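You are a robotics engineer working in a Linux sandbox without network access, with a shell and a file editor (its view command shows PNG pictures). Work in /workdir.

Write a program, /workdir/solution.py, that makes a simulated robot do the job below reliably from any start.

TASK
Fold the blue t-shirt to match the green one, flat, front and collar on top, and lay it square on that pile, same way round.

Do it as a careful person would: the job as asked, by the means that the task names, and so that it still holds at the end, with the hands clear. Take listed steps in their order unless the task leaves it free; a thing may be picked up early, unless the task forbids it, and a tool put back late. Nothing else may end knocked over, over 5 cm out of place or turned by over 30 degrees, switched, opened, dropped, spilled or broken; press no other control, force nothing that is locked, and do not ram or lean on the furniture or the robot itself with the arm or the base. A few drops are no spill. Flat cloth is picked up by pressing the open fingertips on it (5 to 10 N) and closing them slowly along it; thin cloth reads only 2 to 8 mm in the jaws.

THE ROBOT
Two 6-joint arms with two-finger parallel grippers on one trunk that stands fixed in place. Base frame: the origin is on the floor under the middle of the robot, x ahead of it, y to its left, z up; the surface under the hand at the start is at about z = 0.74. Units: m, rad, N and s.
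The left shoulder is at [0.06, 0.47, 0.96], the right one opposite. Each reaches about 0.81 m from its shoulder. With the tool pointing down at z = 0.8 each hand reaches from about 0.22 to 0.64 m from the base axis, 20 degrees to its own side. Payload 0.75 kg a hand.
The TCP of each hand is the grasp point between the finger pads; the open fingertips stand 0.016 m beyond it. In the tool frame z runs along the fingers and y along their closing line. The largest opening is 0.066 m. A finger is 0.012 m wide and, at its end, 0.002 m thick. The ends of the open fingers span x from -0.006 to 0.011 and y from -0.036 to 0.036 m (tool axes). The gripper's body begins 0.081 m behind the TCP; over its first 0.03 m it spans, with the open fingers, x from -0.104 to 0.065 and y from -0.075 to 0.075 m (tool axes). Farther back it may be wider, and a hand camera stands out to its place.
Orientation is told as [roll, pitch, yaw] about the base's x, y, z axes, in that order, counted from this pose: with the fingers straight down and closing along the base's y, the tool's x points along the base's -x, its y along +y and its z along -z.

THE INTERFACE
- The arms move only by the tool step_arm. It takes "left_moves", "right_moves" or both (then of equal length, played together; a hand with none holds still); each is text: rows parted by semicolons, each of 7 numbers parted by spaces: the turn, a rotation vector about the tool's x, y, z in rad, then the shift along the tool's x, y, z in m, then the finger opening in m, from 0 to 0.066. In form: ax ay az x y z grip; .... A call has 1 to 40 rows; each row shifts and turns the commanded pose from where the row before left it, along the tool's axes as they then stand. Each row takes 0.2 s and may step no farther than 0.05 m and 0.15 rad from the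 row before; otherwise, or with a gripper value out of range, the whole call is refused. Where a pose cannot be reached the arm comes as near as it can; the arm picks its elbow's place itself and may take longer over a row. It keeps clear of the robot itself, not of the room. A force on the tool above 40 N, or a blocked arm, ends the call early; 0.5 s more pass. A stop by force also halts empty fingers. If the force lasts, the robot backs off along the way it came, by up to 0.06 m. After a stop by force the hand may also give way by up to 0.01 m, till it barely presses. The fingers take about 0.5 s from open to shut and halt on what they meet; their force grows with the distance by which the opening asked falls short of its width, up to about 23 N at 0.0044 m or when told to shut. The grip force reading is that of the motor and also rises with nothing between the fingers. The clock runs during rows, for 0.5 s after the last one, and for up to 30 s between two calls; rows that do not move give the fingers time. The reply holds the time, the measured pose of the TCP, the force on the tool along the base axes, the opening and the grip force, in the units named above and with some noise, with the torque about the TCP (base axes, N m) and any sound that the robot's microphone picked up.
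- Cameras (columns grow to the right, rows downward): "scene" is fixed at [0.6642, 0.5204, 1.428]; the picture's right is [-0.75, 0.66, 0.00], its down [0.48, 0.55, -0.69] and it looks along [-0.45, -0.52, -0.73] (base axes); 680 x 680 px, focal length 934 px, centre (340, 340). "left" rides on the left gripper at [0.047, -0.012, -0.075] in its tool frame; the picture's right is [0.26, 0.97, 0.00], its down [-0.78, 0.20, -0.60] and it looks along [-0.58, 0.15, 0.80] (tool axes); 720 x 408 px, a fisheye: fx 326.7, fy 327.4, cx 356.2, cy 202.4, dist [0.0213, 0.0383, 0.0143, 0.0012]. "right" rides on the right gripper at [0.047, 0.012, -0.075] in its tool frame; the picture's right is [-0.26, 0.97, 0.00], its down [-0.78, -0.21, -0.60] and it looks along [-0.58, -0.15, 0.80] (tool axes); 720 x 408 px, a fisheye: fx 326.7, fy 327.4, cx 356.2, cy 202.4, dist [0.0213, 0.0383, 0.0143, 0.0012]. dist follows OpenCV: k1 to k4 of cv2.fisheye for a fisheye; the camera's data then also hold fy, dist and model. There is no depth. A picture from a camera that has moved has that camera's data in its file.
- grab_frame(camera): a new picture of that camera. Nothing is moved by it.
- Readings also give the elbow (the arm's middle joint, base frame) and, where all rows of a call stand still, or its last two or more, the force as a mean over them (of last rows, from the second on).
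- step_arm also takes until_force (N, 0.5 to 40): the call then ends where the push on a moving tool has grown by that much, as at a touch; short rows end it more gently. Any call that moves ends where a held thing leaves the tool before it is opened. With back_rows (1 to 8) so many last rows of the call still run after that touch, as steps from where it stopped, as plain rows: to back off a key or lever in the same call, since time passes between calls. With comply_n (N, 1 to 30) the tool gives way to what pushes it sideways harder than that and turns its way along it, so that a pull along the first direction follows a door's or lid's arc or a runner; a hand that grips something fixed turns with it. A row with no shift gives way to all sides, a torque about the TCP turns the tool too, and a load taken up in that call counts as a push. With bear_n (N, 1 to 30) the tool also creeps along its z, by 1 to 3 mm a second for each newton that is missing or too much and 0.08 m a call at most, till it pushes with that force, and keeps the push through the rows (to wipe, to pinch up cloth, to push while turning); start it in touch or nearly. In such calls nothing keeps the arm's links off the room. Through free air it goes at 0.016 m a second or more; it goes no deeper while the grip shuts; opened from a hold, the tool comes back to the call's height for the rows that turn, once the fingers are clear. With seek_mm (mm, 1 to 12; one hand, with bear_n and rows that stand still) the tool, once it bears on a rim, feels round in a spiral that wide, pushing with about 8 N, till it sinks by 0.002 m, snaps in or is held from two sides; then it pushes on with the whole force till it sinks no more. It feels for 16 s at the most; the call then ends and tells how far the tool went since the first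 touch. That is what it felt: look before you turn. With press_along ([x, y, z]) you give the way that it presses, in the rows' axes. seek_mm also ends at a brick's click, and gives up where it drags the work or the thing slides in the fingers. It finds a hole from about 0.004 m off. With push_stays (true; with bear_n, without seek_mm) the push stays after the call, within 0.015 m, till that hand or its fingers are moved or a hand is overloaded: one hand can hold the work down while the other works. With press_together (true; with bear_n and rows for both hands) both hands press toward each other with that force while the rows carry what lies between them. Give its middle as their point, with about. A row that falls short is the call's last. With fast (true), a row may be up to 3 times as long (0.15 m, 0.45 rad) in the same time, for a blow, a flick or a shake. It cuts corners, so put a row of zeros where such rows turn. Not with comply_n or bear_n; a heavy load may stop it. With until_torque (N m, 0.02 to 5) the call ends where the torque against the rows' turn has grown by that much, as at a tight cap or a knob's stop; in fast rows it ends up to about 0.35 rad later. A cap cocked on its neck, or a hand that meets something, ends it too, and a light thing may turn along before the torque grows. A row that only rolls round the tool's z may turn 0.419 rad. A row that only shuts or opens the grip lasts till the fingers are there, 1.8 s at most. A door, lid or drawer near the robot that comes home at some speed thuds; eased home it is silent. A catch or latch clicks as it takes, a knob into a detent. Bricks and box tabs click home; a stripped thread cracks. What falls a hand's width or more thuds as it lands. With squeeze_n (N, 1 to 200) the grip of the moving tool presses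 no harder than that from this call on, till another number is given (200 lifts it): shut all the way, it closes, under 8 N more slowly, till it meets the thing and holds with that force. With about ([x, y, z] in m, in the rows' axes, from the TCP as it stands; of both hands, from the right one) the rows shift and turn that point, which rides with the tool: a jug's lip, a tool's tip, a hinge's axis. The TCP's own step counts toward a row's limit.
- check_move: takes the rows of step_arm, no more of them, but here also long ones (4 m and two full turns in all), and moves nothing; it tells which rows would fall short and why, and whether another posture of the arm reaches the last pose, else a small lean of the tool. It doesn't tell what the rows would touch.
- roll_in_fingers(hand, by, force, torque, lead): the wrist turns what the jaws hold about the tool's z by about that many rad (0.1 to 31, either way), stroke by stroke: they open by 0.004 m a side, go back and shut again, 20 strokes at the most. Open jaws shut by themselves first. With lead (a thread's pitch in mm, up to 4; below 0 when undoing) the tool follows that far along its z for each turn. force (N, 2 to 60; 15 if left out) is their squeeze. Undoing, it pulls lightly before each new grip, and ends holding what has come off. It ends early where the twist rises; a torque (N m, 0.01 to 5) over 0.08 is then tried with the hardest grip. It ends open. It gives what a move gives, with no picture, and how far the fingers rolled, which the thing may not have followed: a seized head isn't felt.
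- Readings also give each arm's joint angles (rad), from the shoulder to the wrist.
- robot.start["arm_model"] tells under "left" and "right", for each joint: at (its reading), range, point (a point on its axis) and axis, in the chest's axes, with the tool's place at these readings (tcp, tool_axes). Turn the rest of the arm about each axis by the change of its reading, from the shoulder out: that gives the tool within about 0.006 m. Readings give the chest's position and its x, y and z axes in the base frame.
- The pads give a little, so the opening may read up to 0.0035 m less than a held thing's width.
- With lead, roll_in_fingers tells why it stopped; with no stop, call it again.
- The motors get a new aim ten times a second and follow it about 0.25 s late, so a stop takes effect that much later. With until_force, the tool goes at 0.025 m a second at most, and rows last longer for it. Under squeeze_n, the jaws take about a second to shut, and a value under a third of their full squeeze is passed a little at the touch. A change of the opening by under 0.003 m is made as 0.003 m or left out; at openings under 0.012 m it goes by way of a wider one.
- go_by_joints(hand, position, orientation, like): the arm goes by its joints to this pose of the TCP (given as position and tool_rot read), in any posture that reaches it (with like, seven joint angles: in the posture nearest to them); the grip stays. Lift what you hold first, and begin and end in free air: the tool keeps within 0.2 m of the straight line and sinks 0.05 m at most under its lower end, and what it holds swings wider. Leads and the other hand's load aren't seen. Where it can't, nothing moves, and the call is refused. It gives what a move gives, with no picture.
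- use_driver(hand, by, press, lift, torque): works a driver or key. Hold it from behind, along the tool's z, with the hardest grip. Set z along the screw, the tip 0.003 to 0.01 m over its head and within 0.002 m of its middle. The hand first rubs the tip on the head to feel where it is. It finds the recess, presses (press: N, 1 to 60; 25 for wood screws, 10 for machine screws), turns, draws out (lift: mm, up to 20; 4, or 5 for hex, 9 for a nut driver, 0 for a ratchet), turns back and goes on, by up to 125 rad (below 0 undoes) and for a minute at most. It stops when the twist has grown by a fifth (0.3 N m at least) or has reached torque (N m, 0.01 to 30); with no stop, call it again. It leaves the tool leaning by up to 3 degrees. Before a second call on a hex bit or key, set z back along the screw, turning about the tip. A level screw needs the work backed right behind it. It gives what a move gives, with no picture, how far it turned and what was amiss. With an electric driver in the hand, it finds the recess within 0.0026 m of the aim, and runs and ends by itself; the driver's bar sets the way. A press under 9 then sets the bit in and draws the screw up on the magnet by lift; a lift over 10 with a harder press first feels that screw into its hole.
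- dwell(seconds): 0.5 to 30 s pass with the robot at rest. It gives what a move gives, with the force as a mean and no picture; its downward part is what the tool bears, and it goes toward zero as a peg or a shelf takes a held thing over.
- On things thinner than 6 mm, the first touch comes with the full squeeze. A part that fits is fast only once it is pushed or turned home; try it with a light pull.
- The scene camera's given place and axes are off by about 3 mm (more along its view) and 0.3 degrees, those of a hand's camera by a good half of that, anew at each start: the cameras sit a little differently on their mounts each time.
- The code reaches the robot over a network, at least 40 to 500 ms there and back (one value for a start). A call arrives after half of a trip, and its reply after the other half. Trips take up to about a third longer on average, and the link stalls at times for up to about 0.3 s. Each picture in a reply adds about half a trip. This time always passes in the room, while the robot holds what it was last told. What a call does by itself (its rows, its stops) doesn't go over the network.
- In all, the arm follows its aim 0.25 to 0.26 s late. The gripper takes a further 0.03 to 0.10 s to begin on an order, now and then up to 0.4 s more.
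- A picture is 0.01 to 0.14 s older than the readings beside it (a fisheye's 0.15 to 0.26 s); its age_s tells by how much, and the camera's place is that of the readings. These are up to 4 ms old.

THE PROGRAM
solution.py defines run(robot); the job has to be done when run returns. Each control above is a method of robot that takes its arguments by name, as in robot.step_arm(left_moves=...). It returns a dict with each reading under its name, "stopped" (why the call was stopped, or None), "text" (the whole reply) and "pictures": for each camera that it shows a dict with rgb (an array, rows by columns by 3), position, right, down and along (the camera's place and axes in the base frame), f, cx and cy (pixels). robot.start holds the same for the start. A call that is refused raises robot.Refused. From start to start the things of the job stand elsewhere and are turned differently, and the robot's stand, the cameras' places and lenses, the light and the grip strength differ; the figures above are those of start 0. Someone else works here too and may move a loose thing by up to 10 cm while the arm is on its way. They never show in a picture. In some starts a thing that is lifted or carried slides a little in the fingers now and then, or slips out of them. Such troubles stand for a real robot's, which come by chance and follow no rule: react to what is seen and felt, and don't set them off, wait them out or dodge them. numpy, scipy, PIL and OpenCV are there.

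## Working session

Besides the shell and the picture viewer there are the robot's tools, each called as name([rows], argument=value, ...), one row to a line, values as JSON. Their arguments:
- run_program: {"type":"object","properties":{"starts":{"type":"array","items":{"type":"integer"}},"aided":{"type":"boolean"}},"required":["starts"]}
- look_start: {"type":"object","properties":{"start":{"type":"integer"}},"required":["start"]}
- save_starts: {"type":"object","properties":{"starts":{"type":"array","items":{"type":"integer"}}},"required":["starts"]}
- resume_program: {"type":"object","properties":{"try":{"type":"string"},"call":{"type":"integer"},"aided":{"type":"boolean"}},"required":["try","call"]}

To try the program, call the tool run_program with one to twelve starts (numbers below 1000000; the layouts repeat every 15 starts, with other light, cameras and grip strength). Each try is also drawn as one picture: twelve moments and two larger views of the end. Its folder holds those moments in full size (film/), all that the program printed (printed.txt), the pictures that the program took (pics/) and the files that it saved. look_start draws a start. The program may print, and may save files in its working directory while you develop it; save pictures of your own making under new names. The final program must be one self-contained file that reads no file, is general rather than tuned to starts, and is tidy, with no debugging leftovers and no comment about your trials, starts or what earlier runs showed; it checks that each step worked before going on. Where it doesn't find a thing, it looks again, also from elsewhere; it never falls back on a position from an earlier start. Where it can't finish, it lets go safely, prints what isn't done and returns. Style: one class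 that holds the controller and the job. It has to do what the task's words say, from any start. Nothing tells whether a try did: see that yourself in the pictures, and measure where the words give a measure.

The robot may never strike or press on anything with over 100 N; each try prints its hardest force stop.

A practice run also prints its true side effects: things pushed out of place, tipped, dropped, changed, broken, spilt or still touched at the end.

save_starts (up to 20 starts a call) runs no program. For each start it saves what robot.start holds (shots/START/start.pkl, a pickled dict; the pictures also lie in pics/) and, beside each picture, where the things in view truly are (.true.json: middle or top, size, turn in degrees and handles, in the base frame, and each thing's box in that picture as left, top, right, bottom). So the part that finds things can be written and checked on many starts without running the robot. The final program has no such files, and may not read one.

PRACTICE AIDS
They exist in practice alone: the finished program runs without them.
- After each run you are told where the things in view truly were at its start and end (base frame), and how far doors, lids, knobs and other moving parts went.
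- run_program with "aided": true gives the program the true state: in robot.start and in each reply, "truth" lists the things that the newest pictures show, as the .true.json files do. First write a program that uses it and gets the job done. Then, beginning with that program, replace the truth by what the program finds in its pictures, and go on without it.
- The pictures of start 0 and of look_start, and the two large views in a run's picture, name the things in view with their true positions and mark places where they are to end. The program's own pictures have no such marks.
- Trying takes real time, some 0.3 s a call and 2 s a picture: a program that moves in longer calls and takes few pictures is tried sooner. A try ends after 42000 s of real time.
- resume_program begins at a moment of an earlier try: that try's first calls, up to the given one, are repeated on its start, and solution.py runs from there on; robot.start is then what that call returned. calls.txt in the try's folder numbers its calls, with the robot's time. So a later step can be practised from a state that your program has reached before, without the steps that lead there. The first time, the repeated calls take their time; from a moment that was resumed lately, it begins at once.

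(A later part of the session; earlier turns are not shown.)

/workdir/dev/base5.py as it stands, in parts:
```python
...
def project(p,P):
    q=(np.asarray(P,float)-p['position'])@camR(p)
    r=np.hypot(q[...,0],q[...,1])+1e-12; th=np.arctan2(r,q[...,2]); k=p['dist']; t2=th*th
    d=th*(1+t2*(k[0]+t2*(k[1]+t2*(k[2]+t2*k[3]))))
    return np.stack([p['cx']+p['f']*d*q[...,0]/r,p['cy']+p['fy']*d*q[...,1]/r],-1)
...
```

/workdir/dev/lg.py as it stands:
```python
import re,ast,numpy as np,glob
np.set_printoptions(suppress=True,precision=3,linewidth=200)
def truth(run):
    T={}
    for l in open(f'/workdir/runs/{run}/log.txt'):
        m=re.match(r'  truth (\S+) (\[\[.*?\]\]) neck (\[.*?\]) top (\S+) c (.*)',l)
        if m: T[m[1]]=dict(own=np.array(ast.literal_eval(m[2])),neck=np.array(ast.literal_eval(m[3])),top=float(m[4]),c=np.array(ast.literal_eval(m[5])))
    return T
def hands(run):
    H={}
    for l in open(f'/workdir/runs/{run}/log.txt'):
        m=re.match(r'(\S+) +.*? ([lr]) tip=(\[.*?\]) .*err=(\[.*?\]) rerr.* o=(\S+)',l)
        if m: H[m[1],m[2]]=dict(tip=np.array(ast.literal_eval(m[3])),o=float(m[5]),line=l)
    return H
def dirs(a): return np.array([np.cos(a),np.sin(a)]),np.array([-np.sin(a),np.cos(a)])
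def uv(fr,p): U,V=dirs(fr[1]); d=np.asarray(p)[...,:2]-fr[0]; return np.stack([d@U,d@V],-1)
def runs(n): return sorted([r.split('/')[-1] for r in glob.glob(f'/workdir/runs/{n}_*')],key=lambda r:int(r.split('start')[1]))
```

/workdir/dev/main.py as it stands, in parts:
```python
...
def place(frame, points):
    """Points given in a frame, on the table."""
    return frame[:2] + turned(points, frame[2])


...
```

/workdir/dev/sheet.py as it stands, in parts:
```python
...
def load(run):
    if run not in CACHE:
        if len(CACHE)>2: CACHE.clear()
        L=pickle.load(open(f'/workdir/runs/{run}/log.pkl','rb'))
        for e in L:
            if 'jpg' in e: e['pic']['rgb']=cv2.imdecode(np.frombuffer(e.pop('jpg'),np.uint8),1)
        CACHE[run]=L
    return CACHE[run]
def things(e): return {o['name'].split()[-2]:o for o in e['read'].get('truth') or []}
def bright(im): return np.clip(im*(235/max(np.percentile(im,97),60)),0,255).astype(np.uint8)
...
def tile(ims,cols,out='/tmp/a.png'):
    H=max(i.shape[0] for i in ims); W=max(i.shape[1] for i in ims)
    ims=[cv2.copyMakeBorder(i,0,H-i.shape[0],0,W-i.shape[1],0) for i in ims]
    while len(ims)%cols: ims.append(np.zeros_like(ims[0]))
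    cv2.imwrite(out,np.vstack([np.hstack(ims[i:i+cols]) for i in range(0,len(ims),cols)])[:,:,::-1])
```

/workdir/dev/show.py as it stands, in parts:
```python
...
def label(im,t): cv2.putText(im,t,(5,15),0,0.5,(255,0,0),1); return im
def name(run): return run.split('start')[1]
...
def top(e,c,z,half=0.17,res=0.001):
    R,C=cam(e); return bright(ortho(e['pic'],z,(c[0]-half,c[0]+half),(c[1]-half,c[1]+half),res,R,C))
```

run_program(starts=[0,1,2,3,4,5,6,7,10,12,13,14], aided=true)

```text
start 0: the program ran to its end; ended at 182 s after 165 calls; force stops 1, the hardest at 40 N; side effects: tee pile was pushed out of place; picture: runs/015_start0/film.png
truly, at the start (base frame, m): blue t-shirt middle [0.522, 0.172, 0.742], its own corners (two of the hem, then the upper outer ends) [[0.268, 0.043, 0.742], [0.319, 0.372, 0.742], [0.675, 0.403, 0.743], [0.596, -0.095, 0.743]], the middle of its top edge [0.722, 0.141, 0.742], 100% lying open; folded green t-shirt middle [0.499, -0.256, 0.771], turned -83.0 degrees; folded red t-shirt middle [0.501, -0.26, 0.75], turned -85.0 degrees
truly, at the end (base frame, m): blue t-shirt middle [0.371, 0.092, 0.751], its own corners (two of the hem, then the upper outer ends) [[0.283, 0.139, 0.746], [0.277, 0.076, 0.744], [0.335, 0.146, 0.753], [0.336, 0.045, 0.746]], the middle of its top edge [0.254, 0.098, 0.742], 28% lying open; folded green t-shirt middle [0.452, -0.182, 0.771], turned -77.0 degrees; folded red t-shirt middle [0.452, -0.18, 0.75], turned -79.0 degrees

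start 1: the program ran to its end; ended at 153 s after 149 calls; force stops 0; side effects: none; picture: runs/015_start1/film.png
truly, at the start (base frame, m): blue t-shirt middle [0.526, 0.11, 0.742], its own corners (two of the hem, then the upper outer ends) [[0.332, -0.099, 0.742], [0.266, 0.227, 0.742], [0.588, 0.38, 0.743], [0.689, -0.114, 0.743]], the middle of its top edge [0.725, 0.151, 0.742], 100% lying open; folded green t-shirt middle [0.572, -0.359, 0.771], turned -112.0 degrees; folded red t-shirt middle [0.566, -0.362, 0.75], turned -114.0 degrees
truly, at the end (base frame, m): blue t-shirt middle [0.497, 0.025, 0.748], its own corners (two of the hem, then the upper outer ends) [[0.299, 0.004, 0.763], [0.3, 0.038, 0.766], [0.613, -0.025, 0.769], [0.595, 0.087, 0.751]], the middle of its top edge [0.694, 0.043, 0.742], 47% lying open; folded green t-shirt middle [0.572, -0.359, 0.771], turned -112.0 degrees; folded red t-shirt middle [0.566, -0.362, 0.75], turned -114.0 degrees

start 2: the program ran to its end; ended at 230 s after 155 calls; force stops 0; side effects: tee pile was pushed out of place; picture: runs/015_start2/film.png
truly, at the start (base frame, m): blue t-shirt middle [0.522, 0.084, 0.742], its own corners (two of the hem, then the upper outer ends) [[0.25, -0.001, 0.742], [0.354, 0.315, 0.742], [0.71, 0.287, 0.743], [0.552, -0.192, 0.743]], the middle of its top edge [0.714, 0.02, 0.742], 100% lying open; folded green t-shirt middle [0.411, -0.404, 0.771], turned -82.0 degrees; folded red t-shirt middle [0.413, -0.408, 0.75], turned -85.0 degrees
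truly, at the end (base frame, m): blue t-shirt middle [0.38, 0.143, 0.751], its own corners (two of the hem, then the upper outer ends) [[0.3, 0.168, 0.749], [0.293, 0.083, 0.751], [0.343, 0.188, 0.754], [0.347, 0.086, 0.748]], the middle of its top edge [0.261, 0.137, 0.742], 27% lying open

start 3: the program ran to its end; ended at 138 s after 149 calls; force stops 0; side effects: none; picture: runs/015_start3/film.png
truly, at the start (base frame, m): blue t-shirt middle [0.435, 0.184, 0.742], its own corners (two of the hem, then the upper outer ends) [[0.193, 0.033, 0.742], [0.215, 0.365, 0.742], [0.566, 0.428, 0.743], [0.533, -0.076, 0.743]], the middle of its top edge [0.637, 0.17, 0.742], 100% lying open; folded green t-shirt middle [0.457, -0.265, 0.771], turned -112.0 degrees; folded red t-shirt middle [0.451, -0.268, 0.75], turned -115.0 degrees
truly, at the end (base frame, m): blue t-shirt middle [0.479, 0.021, 0.748], its own corners (two of the hem, then the upper outer ends) [[0.281, 0.002, 0.761], [0.266, 0.034, 0.76], [0.607, -0.001, 0.764], [0.584, 0.07, 0.748]], the middle of its top edge [0.675, 0.03, 0.742], 50% lying open; folded green t-shirt middle [0.457, -0.265, 0.771], turned -112.0 degrees; folded red t-shirt middle [0.451, -0.268, 0.75], turned -115.0 degrees

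start 4: the program ran to its end; ended at 290 s after 174 calls; force stops 0; side effects: none; picture: runs/015_start4/film.png
truly, at the start (base frame, m): blue t-shirt middle [0.481, 0.144, 0.742], its own corners (two of the hem, then the upper outer ends) [[0.291, -0.069, 0.742], [0.219, 0.256, 0.742], [0.538, 0.416, 0.743], [0.648, -0.077, 0.743]], the middle of its top edge [0.679, 0.188, 0.742], 100% lying open; folded green t-shirt middle [0.378, -0.325, 0.771], turned -99.0 degrees; folded red t-shirt middle [0.375, -0.339, 0.75], turned -101.0 degrees
truly, at the end (base frame, m): blue t-shirt middle [0.357, -0.317, 0.795], its own corners (two of the hem, then the upper outer ends) [[0.439, -0.289, 0.786], [0.414, -0.399, 0.789], [0.431, -0.29, 0.788], [0.386, -0.375, 0.808]], the middle of its top edge [0.479, -0.337, 0.783], 29% lying open; folded green t-shirt middle [0.374, -0.321, 0.771], turned -99.0 degrees; folded red t-shirt middle [0.377, -0.33, 0.75], turned -100.0 degrees

start 5: the program ran to its end; ended at 229 s after 161 calls; force stops 0; side effects: tee pile was pushed out of place; picture: runs/015_start5/film.png
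truly, at the start (base frame, m): blue t-shirt middle [0.427, -0.062, 0.742], its own corners (two of the hem, then the upper outer ends) [[0.185, -0.212, 0.742], [0.207, 0.12, 0.742], [0.559, 0.182, 0.743], [0.524, -0.321, 0.743]], the middle of its top edge [0.629, -0.075, 0.742], 100% lying open; folded green t-shirt middle [0.44, -0.46, 0.771], turned -59.0 degrees
truly, at the end (base frame, m): blue t-shirt middle [0.374, 0.177, 0.752], its own corners (two of the hem, then the upper outer ends) [[0.282, 0.199, 0.747], [0.286, 0.141, 0.749], [0.349, 0.197, 0.752], [0.342, 0.136, 0.755]], the middle of its top edge [0.256, 0.17, 0.742], 26% lying open

start 6: the program ran to its end; ended at 303 s after 172 calls; force stops 0; side effects: none; picture: runs/015_start6/film.png
truly, at the start (base frame, m): blue t-shirt middle [0.441, 0.127, 0.742], its own corners (two of the hem, then the upper outer ends) [[0.216, -0.048, 0.742], [0.203, 0.284, 0.742], [0.546, 0.384, 0.743], [0.566, -0.12, 0.743]], the middle of its top edge [0.644, 0.135, 0.742], 100% lying open; folded green t-shirt middle [0.468, -0.355, 0.771], turned -76.0 degrees; folded red t-shirt middle [0.47, -0.357, 0.75], turned -79.0 degrees
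truly, at the end (base frame, m): blue t-shirt middle [0.435, -0.349, 0.792], its own corners (two of the hem, then the upper outer ends) [[0.476, -0.294, 0.788], [0.528, -0.417, 0.792], [0.503, -0.3, 0.782], [0.491, -0.373, 0.801]], the middle of its top edge [0.558, -0.299, 0.783], 31% lying open; folded green t-shirt middle [0.463, -0.353, 0.771], turned -77.0 degrees; folded red t-shirt middle [0.462, -0.345, 0.75], turned -78.0 degrees

start 7: the program ran to its end; ended at 213 s after 172 calls; force stops 0; side effects: none; picture: runs/015_start7/film.png
truly, at the start (base frame, m): blue t-shirt middle [0.43, 0.061, 0.742], its own corners (two of the hem, then the upper outer ends) [[0.186, -0.086, 0.742], [0.213, 0.246, 0.742], [0.565, 0.303, 0.743], [0.524, -0.2, 0.743]], the middle of its top edge [0.632, 0.045, 0.742], 100% lying open; folded green t-shirt middle [0.467, -0.42, 0.771], turned -102.0 degrees; folded red t-shirt middle [0.463, -0.431, 0.75], turned -105.0 degrees
truly, at the end (base frame, m): blue t-shirt middle [0.431, -0.409, 0.792], its own corners (two of the hem, then the upper outer ends) [[0.479, -0.306, 0.757], [0.466, -0.534, 0.77], [0.504, -0.424, 0.783], [0.479, -0.417, 0.794]], the middle of its top edge [0.563, -0.424, 0.783], 35% lying open; folded green t-shirt middle [0.462, -0.415, 0.771], turned -101.0 degrees; folded red t-shirt middle [0.459, -0.411, 0.75], turned -104.0 degrees

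start 10: the program ran to its end; ended at 210 s after 183 calls; force stops 0; side effects: none; picture: runs/015_start10/film.png
truly, at the start (base frame, m): blue t-shirt middle [0.453, 0.169, 0.742], its own corners (two of the hem, then the upper outer ends) [[0.184, 0.075, 0.742], [0.278, 0.395, 0.742], [0.635, 0.379, 0.743], [0.491, -0.105, 0.743]], the middle of its top edge [0.647, 0.112, 0.742], 100% lying open; folded green t-shirt middle [0.421, -0.257, 0.771], turned -89.0 degrees; folded red t-shirt middle [0.42, -0.266, 0.75], turned -92.0 degrees
truly, at the end (base frame, m): blue t-shirt middle [0.414, -0.256, 0.794], its own corners (two of the hem, then the upper outer ends) [[0.49, -0.16, 0.77], [0.497, -0.309, 0.794], [0.469, -0.219, 0.787], [0.502, -0.244, 0.79]], the middle of its top edge [0.527, -0.292, 0.78], 31% lying open; folded green t-shirt middle [0.414, -0.253, 0.771], turned -93.0 degrees; folded red t-shirt middle [0.415, -0.253, 0.75], turned -91.0 degrees

start 12: the program ran to its end; ended at 220 s after 166 calls; force stops 0; side effects: none; picture: runs/015_start12/film.png
truly, at the start (base frame, m): blue t-shirt middle [0.502, 0.112, 0.742], its own corners (two of the hem, then the upper outer ends) [[0.288, -0.075, 0.742], [0.256, 0.256, 0.742], [0.591, 0.374, 0.742], [0.641, -0.128, 0.743]], the middle of its top edge [0.704, 0.132, 0.742], 100% lying open; folded green t-shirt middle [0.514, -0.313, 0.771], turned -92.0 degrees; folded red t-shirt middle [0.513, -0.324, 0.75], turned -95.0 degrees
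truly, at the end (base frame, m): blue t-shirt middle [0.49, -0.304, 0.794], its own corners (two of the hem, then the upper outer ends) [[0.581, -0.252, 0.787], [0.569, -0.394, 0.787], [0.55, -0.284, 0.788], [0.532, -0.337, 0.801]], the middle of its top edge [0.606, -0.306, 0.783], 30% lying open; folded green t-shirt middle [0.501, -0.306, 0.771], turned -94.0 degrees; folded red t-shirt middle [0.5, -0.306, 0.75], turned -93.0 degrees

start 13: the program ran to its end; ended at 242 s after 166 calls; force stops 0; side effects: none; picture: runs/015_start13/film.png
truly, at the start (base frame, m): blue t-shirt middle [0.467, 0.211, 0.742], its own corners (two of the hem, then the upper outer ends) [[0.217, 0.075, 0.742], [0.258, 0.405, 0.742], [0.612, 0.447, 0.743], [0.55, -0.053, 0.743]], the middle of its top edge [0.668, 0.186, 0.742], 100% lying open; folded green t-shirt middle [0.394, -0.259, 0.771], turned -84.0 degrees; folded red t-shirt middle [0.396, -0.264, 0.75], turned -87.0 degrees
truly, at the end (base frame, m): blue t-shirt middle [0.374, -0.262, 0.793], its own corners (two of the hem, then the upper outer ends) [[0.454, -0.198, 0.786], [0.471, -0.344, 0.788], [0.445, -0.259, 0.792], [0.426, -0.283, 0.793]], the middle of its top edge [0.489, -0.248, 0.783], 31% lying open; folded green t-shirt middle [0.394, -0.259, 0.771], turned -87.0 degrees; folded red t-shirt middle [0.397, -0.255, 0.75], turned -86.0 degrees

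start 14: the program ran to its end; ended at 230 s after 172 calls; force stops 0; side effects: none; picture: runs/015_start14/film.png
truly, at the start (base frame, m): blue t-shirt middle [0.435, 0.058, 0.742], its own corners (two of the hem, then the upper outer ends) [[0.206, -0.112, 0.742], [0.201, 0.221, 0.742], [0.545, 0.312, 0.743], [0.554, -0.193, 0.743]], the middle of its top edge [0.638, 0.061, 0.742], 100% lying open; folded green t-shirt middle [0.456, -0.423, 0.771], turned -105.0 degrees
truly, at the end (base frame, m): blue t-shirt middle [0.429, -0.411, 0.793], its own corners (two of the hem, then the upper outer ends) [[0.524, -0.374, 0.791], [0.49, -0.488, 0.79], [0.483, -0.403, 0.787], [0.455, -0.449, 0.799]], the middle of its top edge [0.543, -0.452, 0.783], 32% lying open; folded green t-shirt middle [0.451, -0.414, 0.771], turned -108.0 degrees; folded red t-shirt middle [0.449, -0.414, 0.75], turned -107.0 degrees
```

```bash
cd /workdir/runs; for r in 015_*; do echo == $r; grep -E "Not done|Error|SHORT" $r/log.txt | cut -c1-220 | tail -8; done; ls -la 015*/log.pkl
```

```text
== 015_start0
SHORT H 81 ['stopped in row 1 (left hand): the force on the tool passed its limit at 40 N (the readings are from after the stop); the commanded pose is now the measured one']
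Not done: the folded shirt could not be pinched
== 015_start1
SHORT H 91 ["left hand out of reach, approached as far as the arm can: row 1 (row 1: the arm would meet the robot's body; short by 0.008 m and 0.0 rad)"]
SHORT H 105 ["left hand out of reach, approached as far as the arm can: row 3 (row 3: the arm would meet the robot's body; short by 0.005 m and 0.0 rad)"]
SHORT H 111 ["left hand out of reach, approached as far as the arm can: row 1 (row 1: the arm would meet the robot's body; short by 0.003 m and 0.07 rad)"]
SHORT H 112 ["left hand out of reach, approached as far as the arm can: row 1 (row 1: the arm would meet the robot's body; short by 0.004 m and 0.07 rad)"]
SHORT H 126 ["left hand out of reach, approached as far as the arm can: row 4 (row 4: the arm would meet the robot's body; short by 0.007 m and 0.035 rad)"]
SHORT H 132 ["left hand out of reach, approached as far as the arm can: row 1 (row 1: the arm would meet the robot's body; short by 0.005 m and 0.052 rad)"]
SHORT H 133 ["left hand out of reach, approached as far as the arm can: row 1 (row 1: the arm would meet the robot's body; short by 0.008 m and 0.07 rad)"]
Not done: the hem could not be pinched
== 015_start10
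== 015_start12
== 015_start13
== 015_start14
== 015_start2
Not done: the pile could not be pushed within reach of both hands
== 015_start3
SHORT H 84 ["left hand out of reach, approached as far as the arm can: row 4 (row 4: the arm would meet the robot's body; short by 0.009 m and 0.017 rad)"]
SHORT H 105 ["left hand out of reach, approached as far as the arm can: row 3 (row 3: the arm would meet the robot's body; short by 0.012 m and 0.0 rad)"]
SHORT H 126 ["left hand out of reach, approached as far as the arm can: row 3 (row 3: the arm would meet the robot's body; short by 0.011 m and 0.0 rad)"]
Not done: the hem could not be pinched
== 015_start4
== 015_start5
Not done: the pile could not be pushed within reach of both hands
== 015_start6
== 015_start7
-rw-r--r-- 1 agent agent 5494394 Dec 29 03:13 015_start0/log.pkl
-rw-r--r-- 1 agent agent 5929658 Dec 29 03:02 015_start1/log.pkl
-rw-r--r-- 1 agent agent 6319980 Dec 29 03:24 015_start10/log.pkl
-rw-r--r-- 1 agent agent 5697256 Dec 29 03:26 015_start12/log.pkl
-rw-r--r-- 1 agent agent 6467122 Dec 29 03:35 015_start13/log.pkl
-rw-r--r-- 1 agent agent 6474228 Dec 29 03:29 015_start14/log.pkl
-rw-r--r-- 1 agent agent 5056405 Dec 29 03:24 015_start2/log.pkl
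-rw-r--r-- 1 agent agent 4926349 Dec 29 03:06 015_start3/log.pkl
-rw-r--r-- 1 agent agent 6158949 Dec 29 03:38 015_start4/log.pkl
-rw-r--r-- 1 agent agent 5784657 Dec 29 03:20 015_start5/log.pkl
-rw-r--r-- 1 agent agent 5673638 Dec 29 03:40 015_start6/log.pkl
-rw-r--r-- 1 agent agent 5841861 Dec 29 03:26 015_start7/log.pkl
```

```bash
cd /workdir/dev; python3 - <<'EOF'
from show import *
from lg import runs
ims=[]
for r in runs('015'):
    L=load(r); F=[i for i,e in enumerate(L) if 'fit' in e and e['fit']['z']>0.78]
    if not F: continue
    for i in (F[0],):
        e=L[i-1]; T=things(L[i]); g=T['green']; c=np.array(g['centre'])
        for e in (L[i-1],L[i]):
            im=top(e,c,0.792,0.17,0.001); a=np.radians(g['yaw']+90); P=M.place(np.r_[c[:2],a],np.array([[1,1],[1,-1],[-1,-1],[-1,1]])*[.1145,.0945])
            cv2.polylines(im,[np.round((c[:2]+0.17-P)[:,::-1]*1000).astype(np.int32)],True,(255,255,0),1); ims.append(label(im,name(r)))
tile(ims,4)
EOF
```

```text
(no output)
```

View /tmp/a.png

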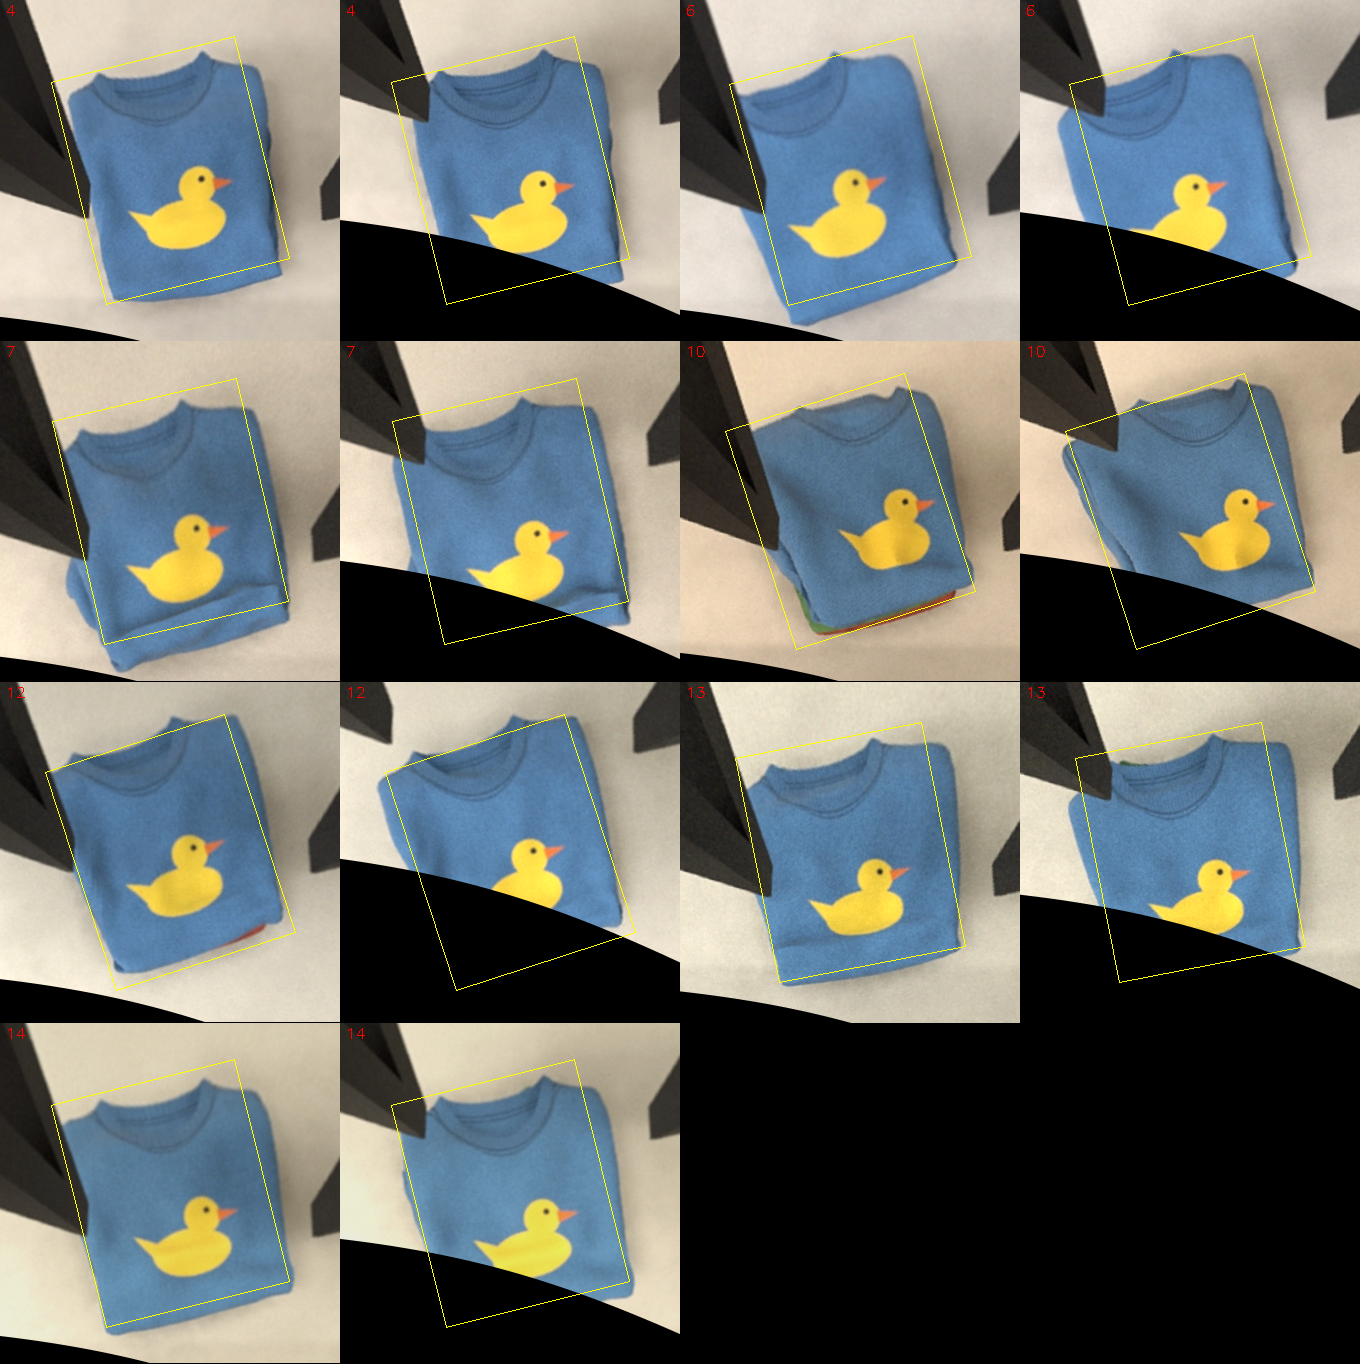

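```bash
cd /workdir/dev; cat >> show.py <<'EOF'
def crop(e,c,z=0.78,half=110,scale=1.5):
    u,v=project(e['pic'],np.array([c[0],c[1],z])); im=cv2.copyMakeBorder(bright(e['pic']['rgb']),300,300,300,300,0); u=int(np.clip(u,-150,800))+300; v=int(np.clip(v,-150,800))+300
    return cv2.resize(im[v-half:v+half,u-half:u+half],None,fx=scale,fy=scale,interpolation=cv2.INTER_CUBIC)
EOF
python3 - <<'EOF'
from show import *
from lg import runs
ims=[]
for r in runs('015'):
    L=load(r); F=[i for i,e in enumerate(L) if 'fit' in e and e['fit']['z']>0.78]
    if not F: continue
    for e in [e for e in L if e['cam']=='scene' and e['tag'] in('Tdown','end')]:
        ims.append(label(crop(e,things(L[F[0]] if e['tag']!='end' else L[F[-1]])['green']['centre'],half=115),name(r)+e['tag']))
tile(ims,4)
EOF
grep -vE "  truth" ../runs/015_start4/log.txt | cut -c1-200
```

```text
{'hem_crease': 0.08, 'shoulder_crease': 0.097, 'arc': 0.9, 'hem_bite': 0.042, 'hem_lean': 35, 'roll': 1.5, 'back': 0.02, 'hem_gap': 0.055, 'bite': 0.035, 'inset': 0.026, 'p0': 25, 'pe': 15, 'taut': 0.
CAL {'left': [0.3, 0.9, -1.6, -3.8, 0.9, 0.2], 'right': [-0.8, 0.5, -0.3, -1.7, 2.2, -3.7]} fr=[0.257, 0.086] 12.0 cuts=[nan, nan, nan, nan, nan, nan] t 16.4
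FIT cal green 2 fr=[0.038, -0.277] -9.1 cuts=[221.0, 84.0, 91.0, 221.0, 89.0, 94.0] box=[0.369, -0.333] -8.8 [0.229, 0.179] t=27.5 w=84 c=18
  pile {'green': ([0.378, -0.325], -9.0), 'red': ([0.375, -0.339], -11.0)}
FIT cal blue 2 fr=[0.257, 0.085] 12.2 cuts=[nan, nan, nan, nan, nan, nan] t=32.0 w=101 c=21
GRASP {'left': ([0.305, -0.066], [-32.8, 1.7, -1.1], [0.03, 0.137]), 'right': ([0.649, -0.081], [27.9, 31.8, 16.9], [0.331, 0.228])} goal [ 0.272 -0.005 -0.105]
  shift R left [-10.   1.]
  shift R right [-2. -7.]
  Rpress     c=26 t=42.2 w=143 l tip=[0.298, -0.061, 0.735] rot=[-32, 3, 0] err=[4, 1, 6] F=[-2.3, 4.2, 8.2] o=0.0493
  Rpress     c=26 t=42.2 w=143 r tip=[0.644, -0.086, 0.743] rot=[28, 31, 19] err=[0, 4, 14] F=[-9.6, -5.9, 8.6] o=0.039
  Rshut      c=29 t=45.1 w=284 l tip=[0.301, -0.062, 0.736] rot=[-33, 4, 0] err=[7, 0, 7] F=[-1.0, 3.7, 8.7] o=0.0029
  Rshut      c=29 t=45.1 w=284 r tip=[0.644, -0.083, 0.744] rot=[28, 32, 20] err=[1, 6, 15] F=[-6.5, -3.1, 7.6] o=0.0026
  Rheld      c=32 t=50.1 w=477 l tip=[0.292, -0.131, 0.767] rot=[-51, 6, -14] err=[4, 7, -13] F=[1.2, -2.4, -0.8] o=0.0029
  Rheld      c=32 t=50.1 w=477 r tip=[0.578, -0.243, 0.831] rot=[10, 0, 1] err=[-2, 3, 3] F=[-8.6, -3.7, -0.4] o=0.0026
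  Rheld      c=36 t=55.5 w=644 l tip=[0.302, -0.03, 0.749] rot=[-7, -4, -32] err=[-1, 5, -19] F=[3.3, -5.2, -2.7] o=0.0027
  Rheld      c=36 t=55.5 w=644 r tip=[0.616, -0.005, 0.771] rot=[-6, 31, 26] err=[0, -2, 3] F=[-7.8, -6.7, 1.4] o=0.0024
  Rdown      c=39 t=55.5 w=697 l tip=[0.302, -0.03, 0.749] rot=[-7, -4, -32] err=[-1, 5, -19] F=[3.3, -5.2, -2.7] o=0.0027
  Rdown      c=39 t=55.5 w=697 r tip=[0.616, -0.005, 0.771] rot=[-6, 31, 26] err=[0, -2, 3] F=[-7.8, -6.7, 1.4] o=0.0024
FIT R blue 2 fr=[0.262, -0.001] -7.2 cuts=[nan, nan, nan, 10.0, 81.0, 78.0] t=66.5 w=867 c=47
GRASP {'left': ([0.637, 0.199], [-22.9, 12.9, -5.5], [0.331, 0.228]), 'right': ([0.301, 0.158], [42.8, 20.6, 19.0], [0.031, 0.138])} goal [0.272 0.025 0.   ]
  shift L left [-1.  5.]
  shift L right [ 4. -3.]
  Lpress     c=52 t=76.5 w=908 l tip=[0.636, 0.202, 0.741] rot=[-23, 13, -7] err=[4, -3, 12] F=[-2.5, 1.3, 8.7] o=0.039
  Lpress     c=52 t=76.5 w=908 r tip=[0.306, 0.153, 0.743] rot=[43, 22, 18] err=[3, 2, 14] F=[-2.3, -8.6, 7.8] o=0.0493
  Lshut      c=55 t=79.3 w=1007 l tip=[0.635, 0.198, 0.741] rot=[-23, 13, -8] err=[3, -7, 12] F=[-5.9, 1.0, 10.4] o=0.0019
  Lshut      c=55 t=79.3 w=1007 r tip=[0.309, 0.155, 0.744] rot=[43, 22, 19] err=[5, 3, 15] F=[-1.9, -8.8, 6.7] o=0.0029
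  Lheld      c=58 t=82.9 w=1135 l tip=[0.601, 0.244, 0.793] rot=[-16, 1, 0] err=[-2, -2, 0] F=[-11.4, 3.8, -0.2] o=0.0019
  Lheld      c=58 t=82.9 w=1135 r tip=[0.303, 0.15, 0.75] rot=[50, 9, 20] err=[0, -7, -18] F=[-0.9, -2.9, -1.2] o=0.0029
  Lheld      c=62 t=88.6 w=1328 l tip=[0.615, -0.009, 0.762] rot=[0, 33, -28] err=[1, 4, -6] F=[-7.2, 7.2, 2.9] o=0.0019
  Lheld      c=62 t=88.6 w=1328 r tip=[0.304, 0.048, 0.753] rot=[1, -1, 33] err=[-3, -3, -15] F=[3.4, 5.6, -3.3] o=0.0029
  Ldown      c=65 t=88.6 w=1390 l tip=[0.615, -0.009, 0.762] rot=[0, 33, -28] err=[1, 4, -6] F=[-7.2, 7.2, 2.9] o=0.0019
  Ldown      c=65 t=88.6 w=1390 r tip=[0.304, 0.048, 0.753] rot=[1, -1, 33] err=[-3, -3, -15] F=[3.4, 5.6, -3.3] o=0.0029
FIT L blue 2 fr=[0.256, 0.009] 2.5 cuts=[8.0, 80.0, 89.0, 15.0, 81.0, 82.0] box=[0.487, 0.021] 3.0 [0.438, 0.166] t=99.4 w=1569 c=73
  shift H left [-3.  2.]
  shift H right [0. 4.]
  Hpress     c=78 t=108.9 w=1606 l tip=[0.273, 0.078, 0.743] rot=[-88, 4, -36] err=[4, 2, 6] F=[-4.8, 12.9, 18.0] o=0.0464
  Hpress     c=78 t=108.9 w=1606 r tip=[0.286, -0.048, 0.747] rot=[93, 0, 37] err=[2, 2, 10] F=[-2.0, -3.3, 5.5] o=0.0458
  Hshut      c=81 t=111.7 w=1689 l tip=[0.275, 0.075, 0.744] rot=[-87, 4, -36] err=[6, -2, 7] F=[-1.5, 3.1, 8.6] o=0.0029
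  Hshut      c=81 t=111.7 w=1689 r tip=[0.288, -0.047, 0.747] rot=[93, 0, 37] err=[3, 3, 10] F=[0.2, -2.0, 6.1] o=0.0037
  Hheld      c=84 t=115.9 w=1821 l tip=[0.224, 0.081, 0.9] rot=[-87, 2, -34] err=[0, 4, -15] F=[0.5, -1.2, -1.9] o=0.0029
  Hheld      c=84 t=115.9 w=1821 r tip=[0.24, -0.057, 0.905] rot=[92, -2, 35] err=[0, -1, -10] F=[1.1, 2.6, -3.4] o=0.0035
  Hheld      c=88 t=121.1 w=1961 l tip=[0.49, 0.093, 0.78] rot=[-87, 2, -35] err=[-2, 2, 0] F=[-5.3, 3.1, 0.5] o=0.0029
  Hheld      c=88 t=121.1 w=1961 r tip=[0.505, -0.041, 0.786] rot=[93, -2, 37] err=[-4, 1, 6] F=[-6.1, -3.9, 1.8] o=0.0035
  Hdown      c=91 t=121.1 w=2012 l tip=[0.49, 0.093, 0.78] rot=[-87, 2, -35] err=[-2, 2, 0] F=[-5.3, 3.1, 0.5] o=0.0029
  Hdown      c=91 t=121.1 w=2012 r tip=[0.505, -0.041, 0.786] rot=[93, -2, 37] err=[-4, 1, 6] F=[-6.1, -3.9, 1.8] o=0.0035
FIT H blue 2 fr=[0.121, -0.009] 2.6 cuts=[217.0, 84.0, 106.0, 227.0, 82.0, 80.0] box=[0.455, 0.013] 6.1 [0.227, 0.176] t=130.4 w=2129 c=99
TURN goal [0.37  0.08  3.142]
FIT W blue 2 fr=[0.406, 0.388] -89.2 cuts=[220.0, 95.0, 102.0, 224.0, 73.0, 81.0] box=[0.421, 0.052] -89.3 [0.228, 0.176] t=148.7 w=2406 c=105
FIT W blue 2 fr=[0.706, 0.107] -176.8 cuts=[224.0, 97.0, 103.0, 223.0, 83.0, 86.0] box=[0.37, 0.08] -176.3 [0.227, 0.185] t=167.0 w=2663 c=111
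FIT W green 2 fr=[0.039, -0.276] -9.2 cuts=[230.0, 82.0, 92.0, 227.0, 90.0, 94.0] box=[0.374, -0.332] -8.4 [0.222, 0.179] t=176.6 w=2683 c=116
  pile {'green': ([0.378, -0.325], -9.0), 'red': ([0.375, -0.339], -11.0)}
PUSH [ 0.374 -0.332] -8.4 goal [ 0.397 -0.215] 10.0 expect [ 0.397 -0.215] 10.0
FIT P green 2 fr=[0.063, -0.28] 13.2 cuts=[229.0, 80.0, 90.0, 229.0, 92.0, 95.0] box=[0.394, -0.207] 14.3 [0.221, 0.179] t=194.9 w=2727 c=124
  pile {'green': ([0.396, -0.199], 14.0), 'red': ([0.398, -0.199], 11.0)}
  shift T right [ 2. 21.]
  shift T left [-7. -4.]
  Tpress     c=129 t=205.5 w=2771 r tip=[0.477, 0.043, 0.75] rot=[93, -3, 34] err=[2, 2, 12] F=[-5.5, -5.8, 6.1] o=0.051
  Tpress     c=129 t=205.5 w=2771 l tip=[0.464, 0.149, 0.749] rot=[-86, 1, -34] err=[3, 0, 11] F=[-3.0, 3.8, 10.6] o=0.051
  Tshut      c=132 t=212.7 w=2959 r tip=[0.478, 0.046, 0.751] rot=[93, -3, 34] err=[3, 4, 13] F=[2.4, 1.2, 7.5] o=0.0082
  Tshut      c=132 t=212.7 w=2959 l tip=[0.465, 0.148, 0.749] rot=[-86, 1, -34] err=[4, -2, 11] F=[-4.3, 1.8, 9.9] o=0.0086
  Theld      c=135 t=217.1 w=3060 l tip=[0.427, 0.15, 1.009] rot=[-86, 25, -30] err=[-1, -1, -18] F=[0.2, -2.3, -3.3] o=0.0082
  Theld      c=135 t=217.1 w=3060 r tip=[0.426, 0.036, 1.004] rot=[93, 22, 33] err=[-2, 1, -23] F=[0.8, 3.0, -2.9] o=0.0075
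  Theld      c=139 t=222.7 w=3162 l tip=[0.502, -0.111, 1.019] rot=[-76, 41, -37] err=[-1, -1, -8] F=[-4.9, 9.1, -3.3] o=0.008
  Theld      c=139 t=222.7 w=3162 r tip=[0.522, -0.222, 1.013] rot=[104, 17, 26] err=[-2, 2, -14] F=[2.2, 2.6, -1.0] o=0.0075
  Theld      c=143 t=229.6 w=3296 l tip=[0.29, -0.165, 0.806] rot=[-76, 23, -28] err=[4, 0, 2] F=[1.1, -2.9, 2.1] o=0.0082
  Theld      c=143 t=229.6 w=3296 r tip=[0.309, -0.274, 0.812] rot=[104, 10, 24] err=[2, 5, 8] F=[0.5, 0.5, 1.5] o=0.0075
  Tdown      c=146 t=229.6 w=3340 l tip=[0.29, -0.165, 0.806] rot=[-76, 23, -28] err=[4, 0, 2] F=[1.1, -2.9, 2.1] o=0.0082
  Tdown      c=146 t=229.6 w=3340 r tip=[0.309, -0.274, 0.812] rot=[104, 10, 24] err=[2, 5, 8] F=[0.5, 0.5, 1.5] o=0.0075
FIT T blue 2 fr=[0.062, -0.267] 11.1 cuts=[219.0, 83.0, 90.0, 209.0, 84.0, 107.0] box=[0.389, -0.208] 8.9 [0.236, 0.182] t=247.4 w=3510 c=156
  pile {'green': ([0.396, -0.199], 14.0), 'red': ([0.398, -0.199], 11.0)}
PUSH [ 0.394 -0.207] 14.3 goal [ 0.374 -0.332] -8.4 expect [ 0.374 -0.332] -8.4
FIT P blue 2 fr=[0.049, -0.256] -12.1 cuts=[302.0, 90.0, 91.0, 207.0, 83.0, 107.0] box=[0.393, -0.333] -16.0 [0.195, 0.185] t=265.3 w=3586 c=164
  pile {'green': ([0.382, -0.322], -10.0), 'red': ([0.384, -0.33], -10.0)}
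PUSH [ 0.398 -0.334] -10.6 goal [ 0.374 -0.332] -8.4 expect [ 0.374 -0.332] -8.4
FIT P blue 2 fr=[0.04, -0.259] -11.6 cuts=[315.0, 91.0, 91.0, 188.0, 79.0, 107.0] box=[0.383, -0.331] -16.0 [0.199, 0.184] t=286.2 w=3646 c=172
  pile {'green': ([0.374, -0.321], -9.0), 'red': ([0.377, -0.33], -10.0)}
END 289.3 {'blue': {'name': 'blue t-shirt', 'centre': [0.357, -0.317, 0.795], 'corners': [[0.488, -0.247, 0.784], [0.279, -0.219, 0.809], [0.241, -0.375, 0.802], [0.441, -0.439, 0.784]], 'top_z': 0.82
```

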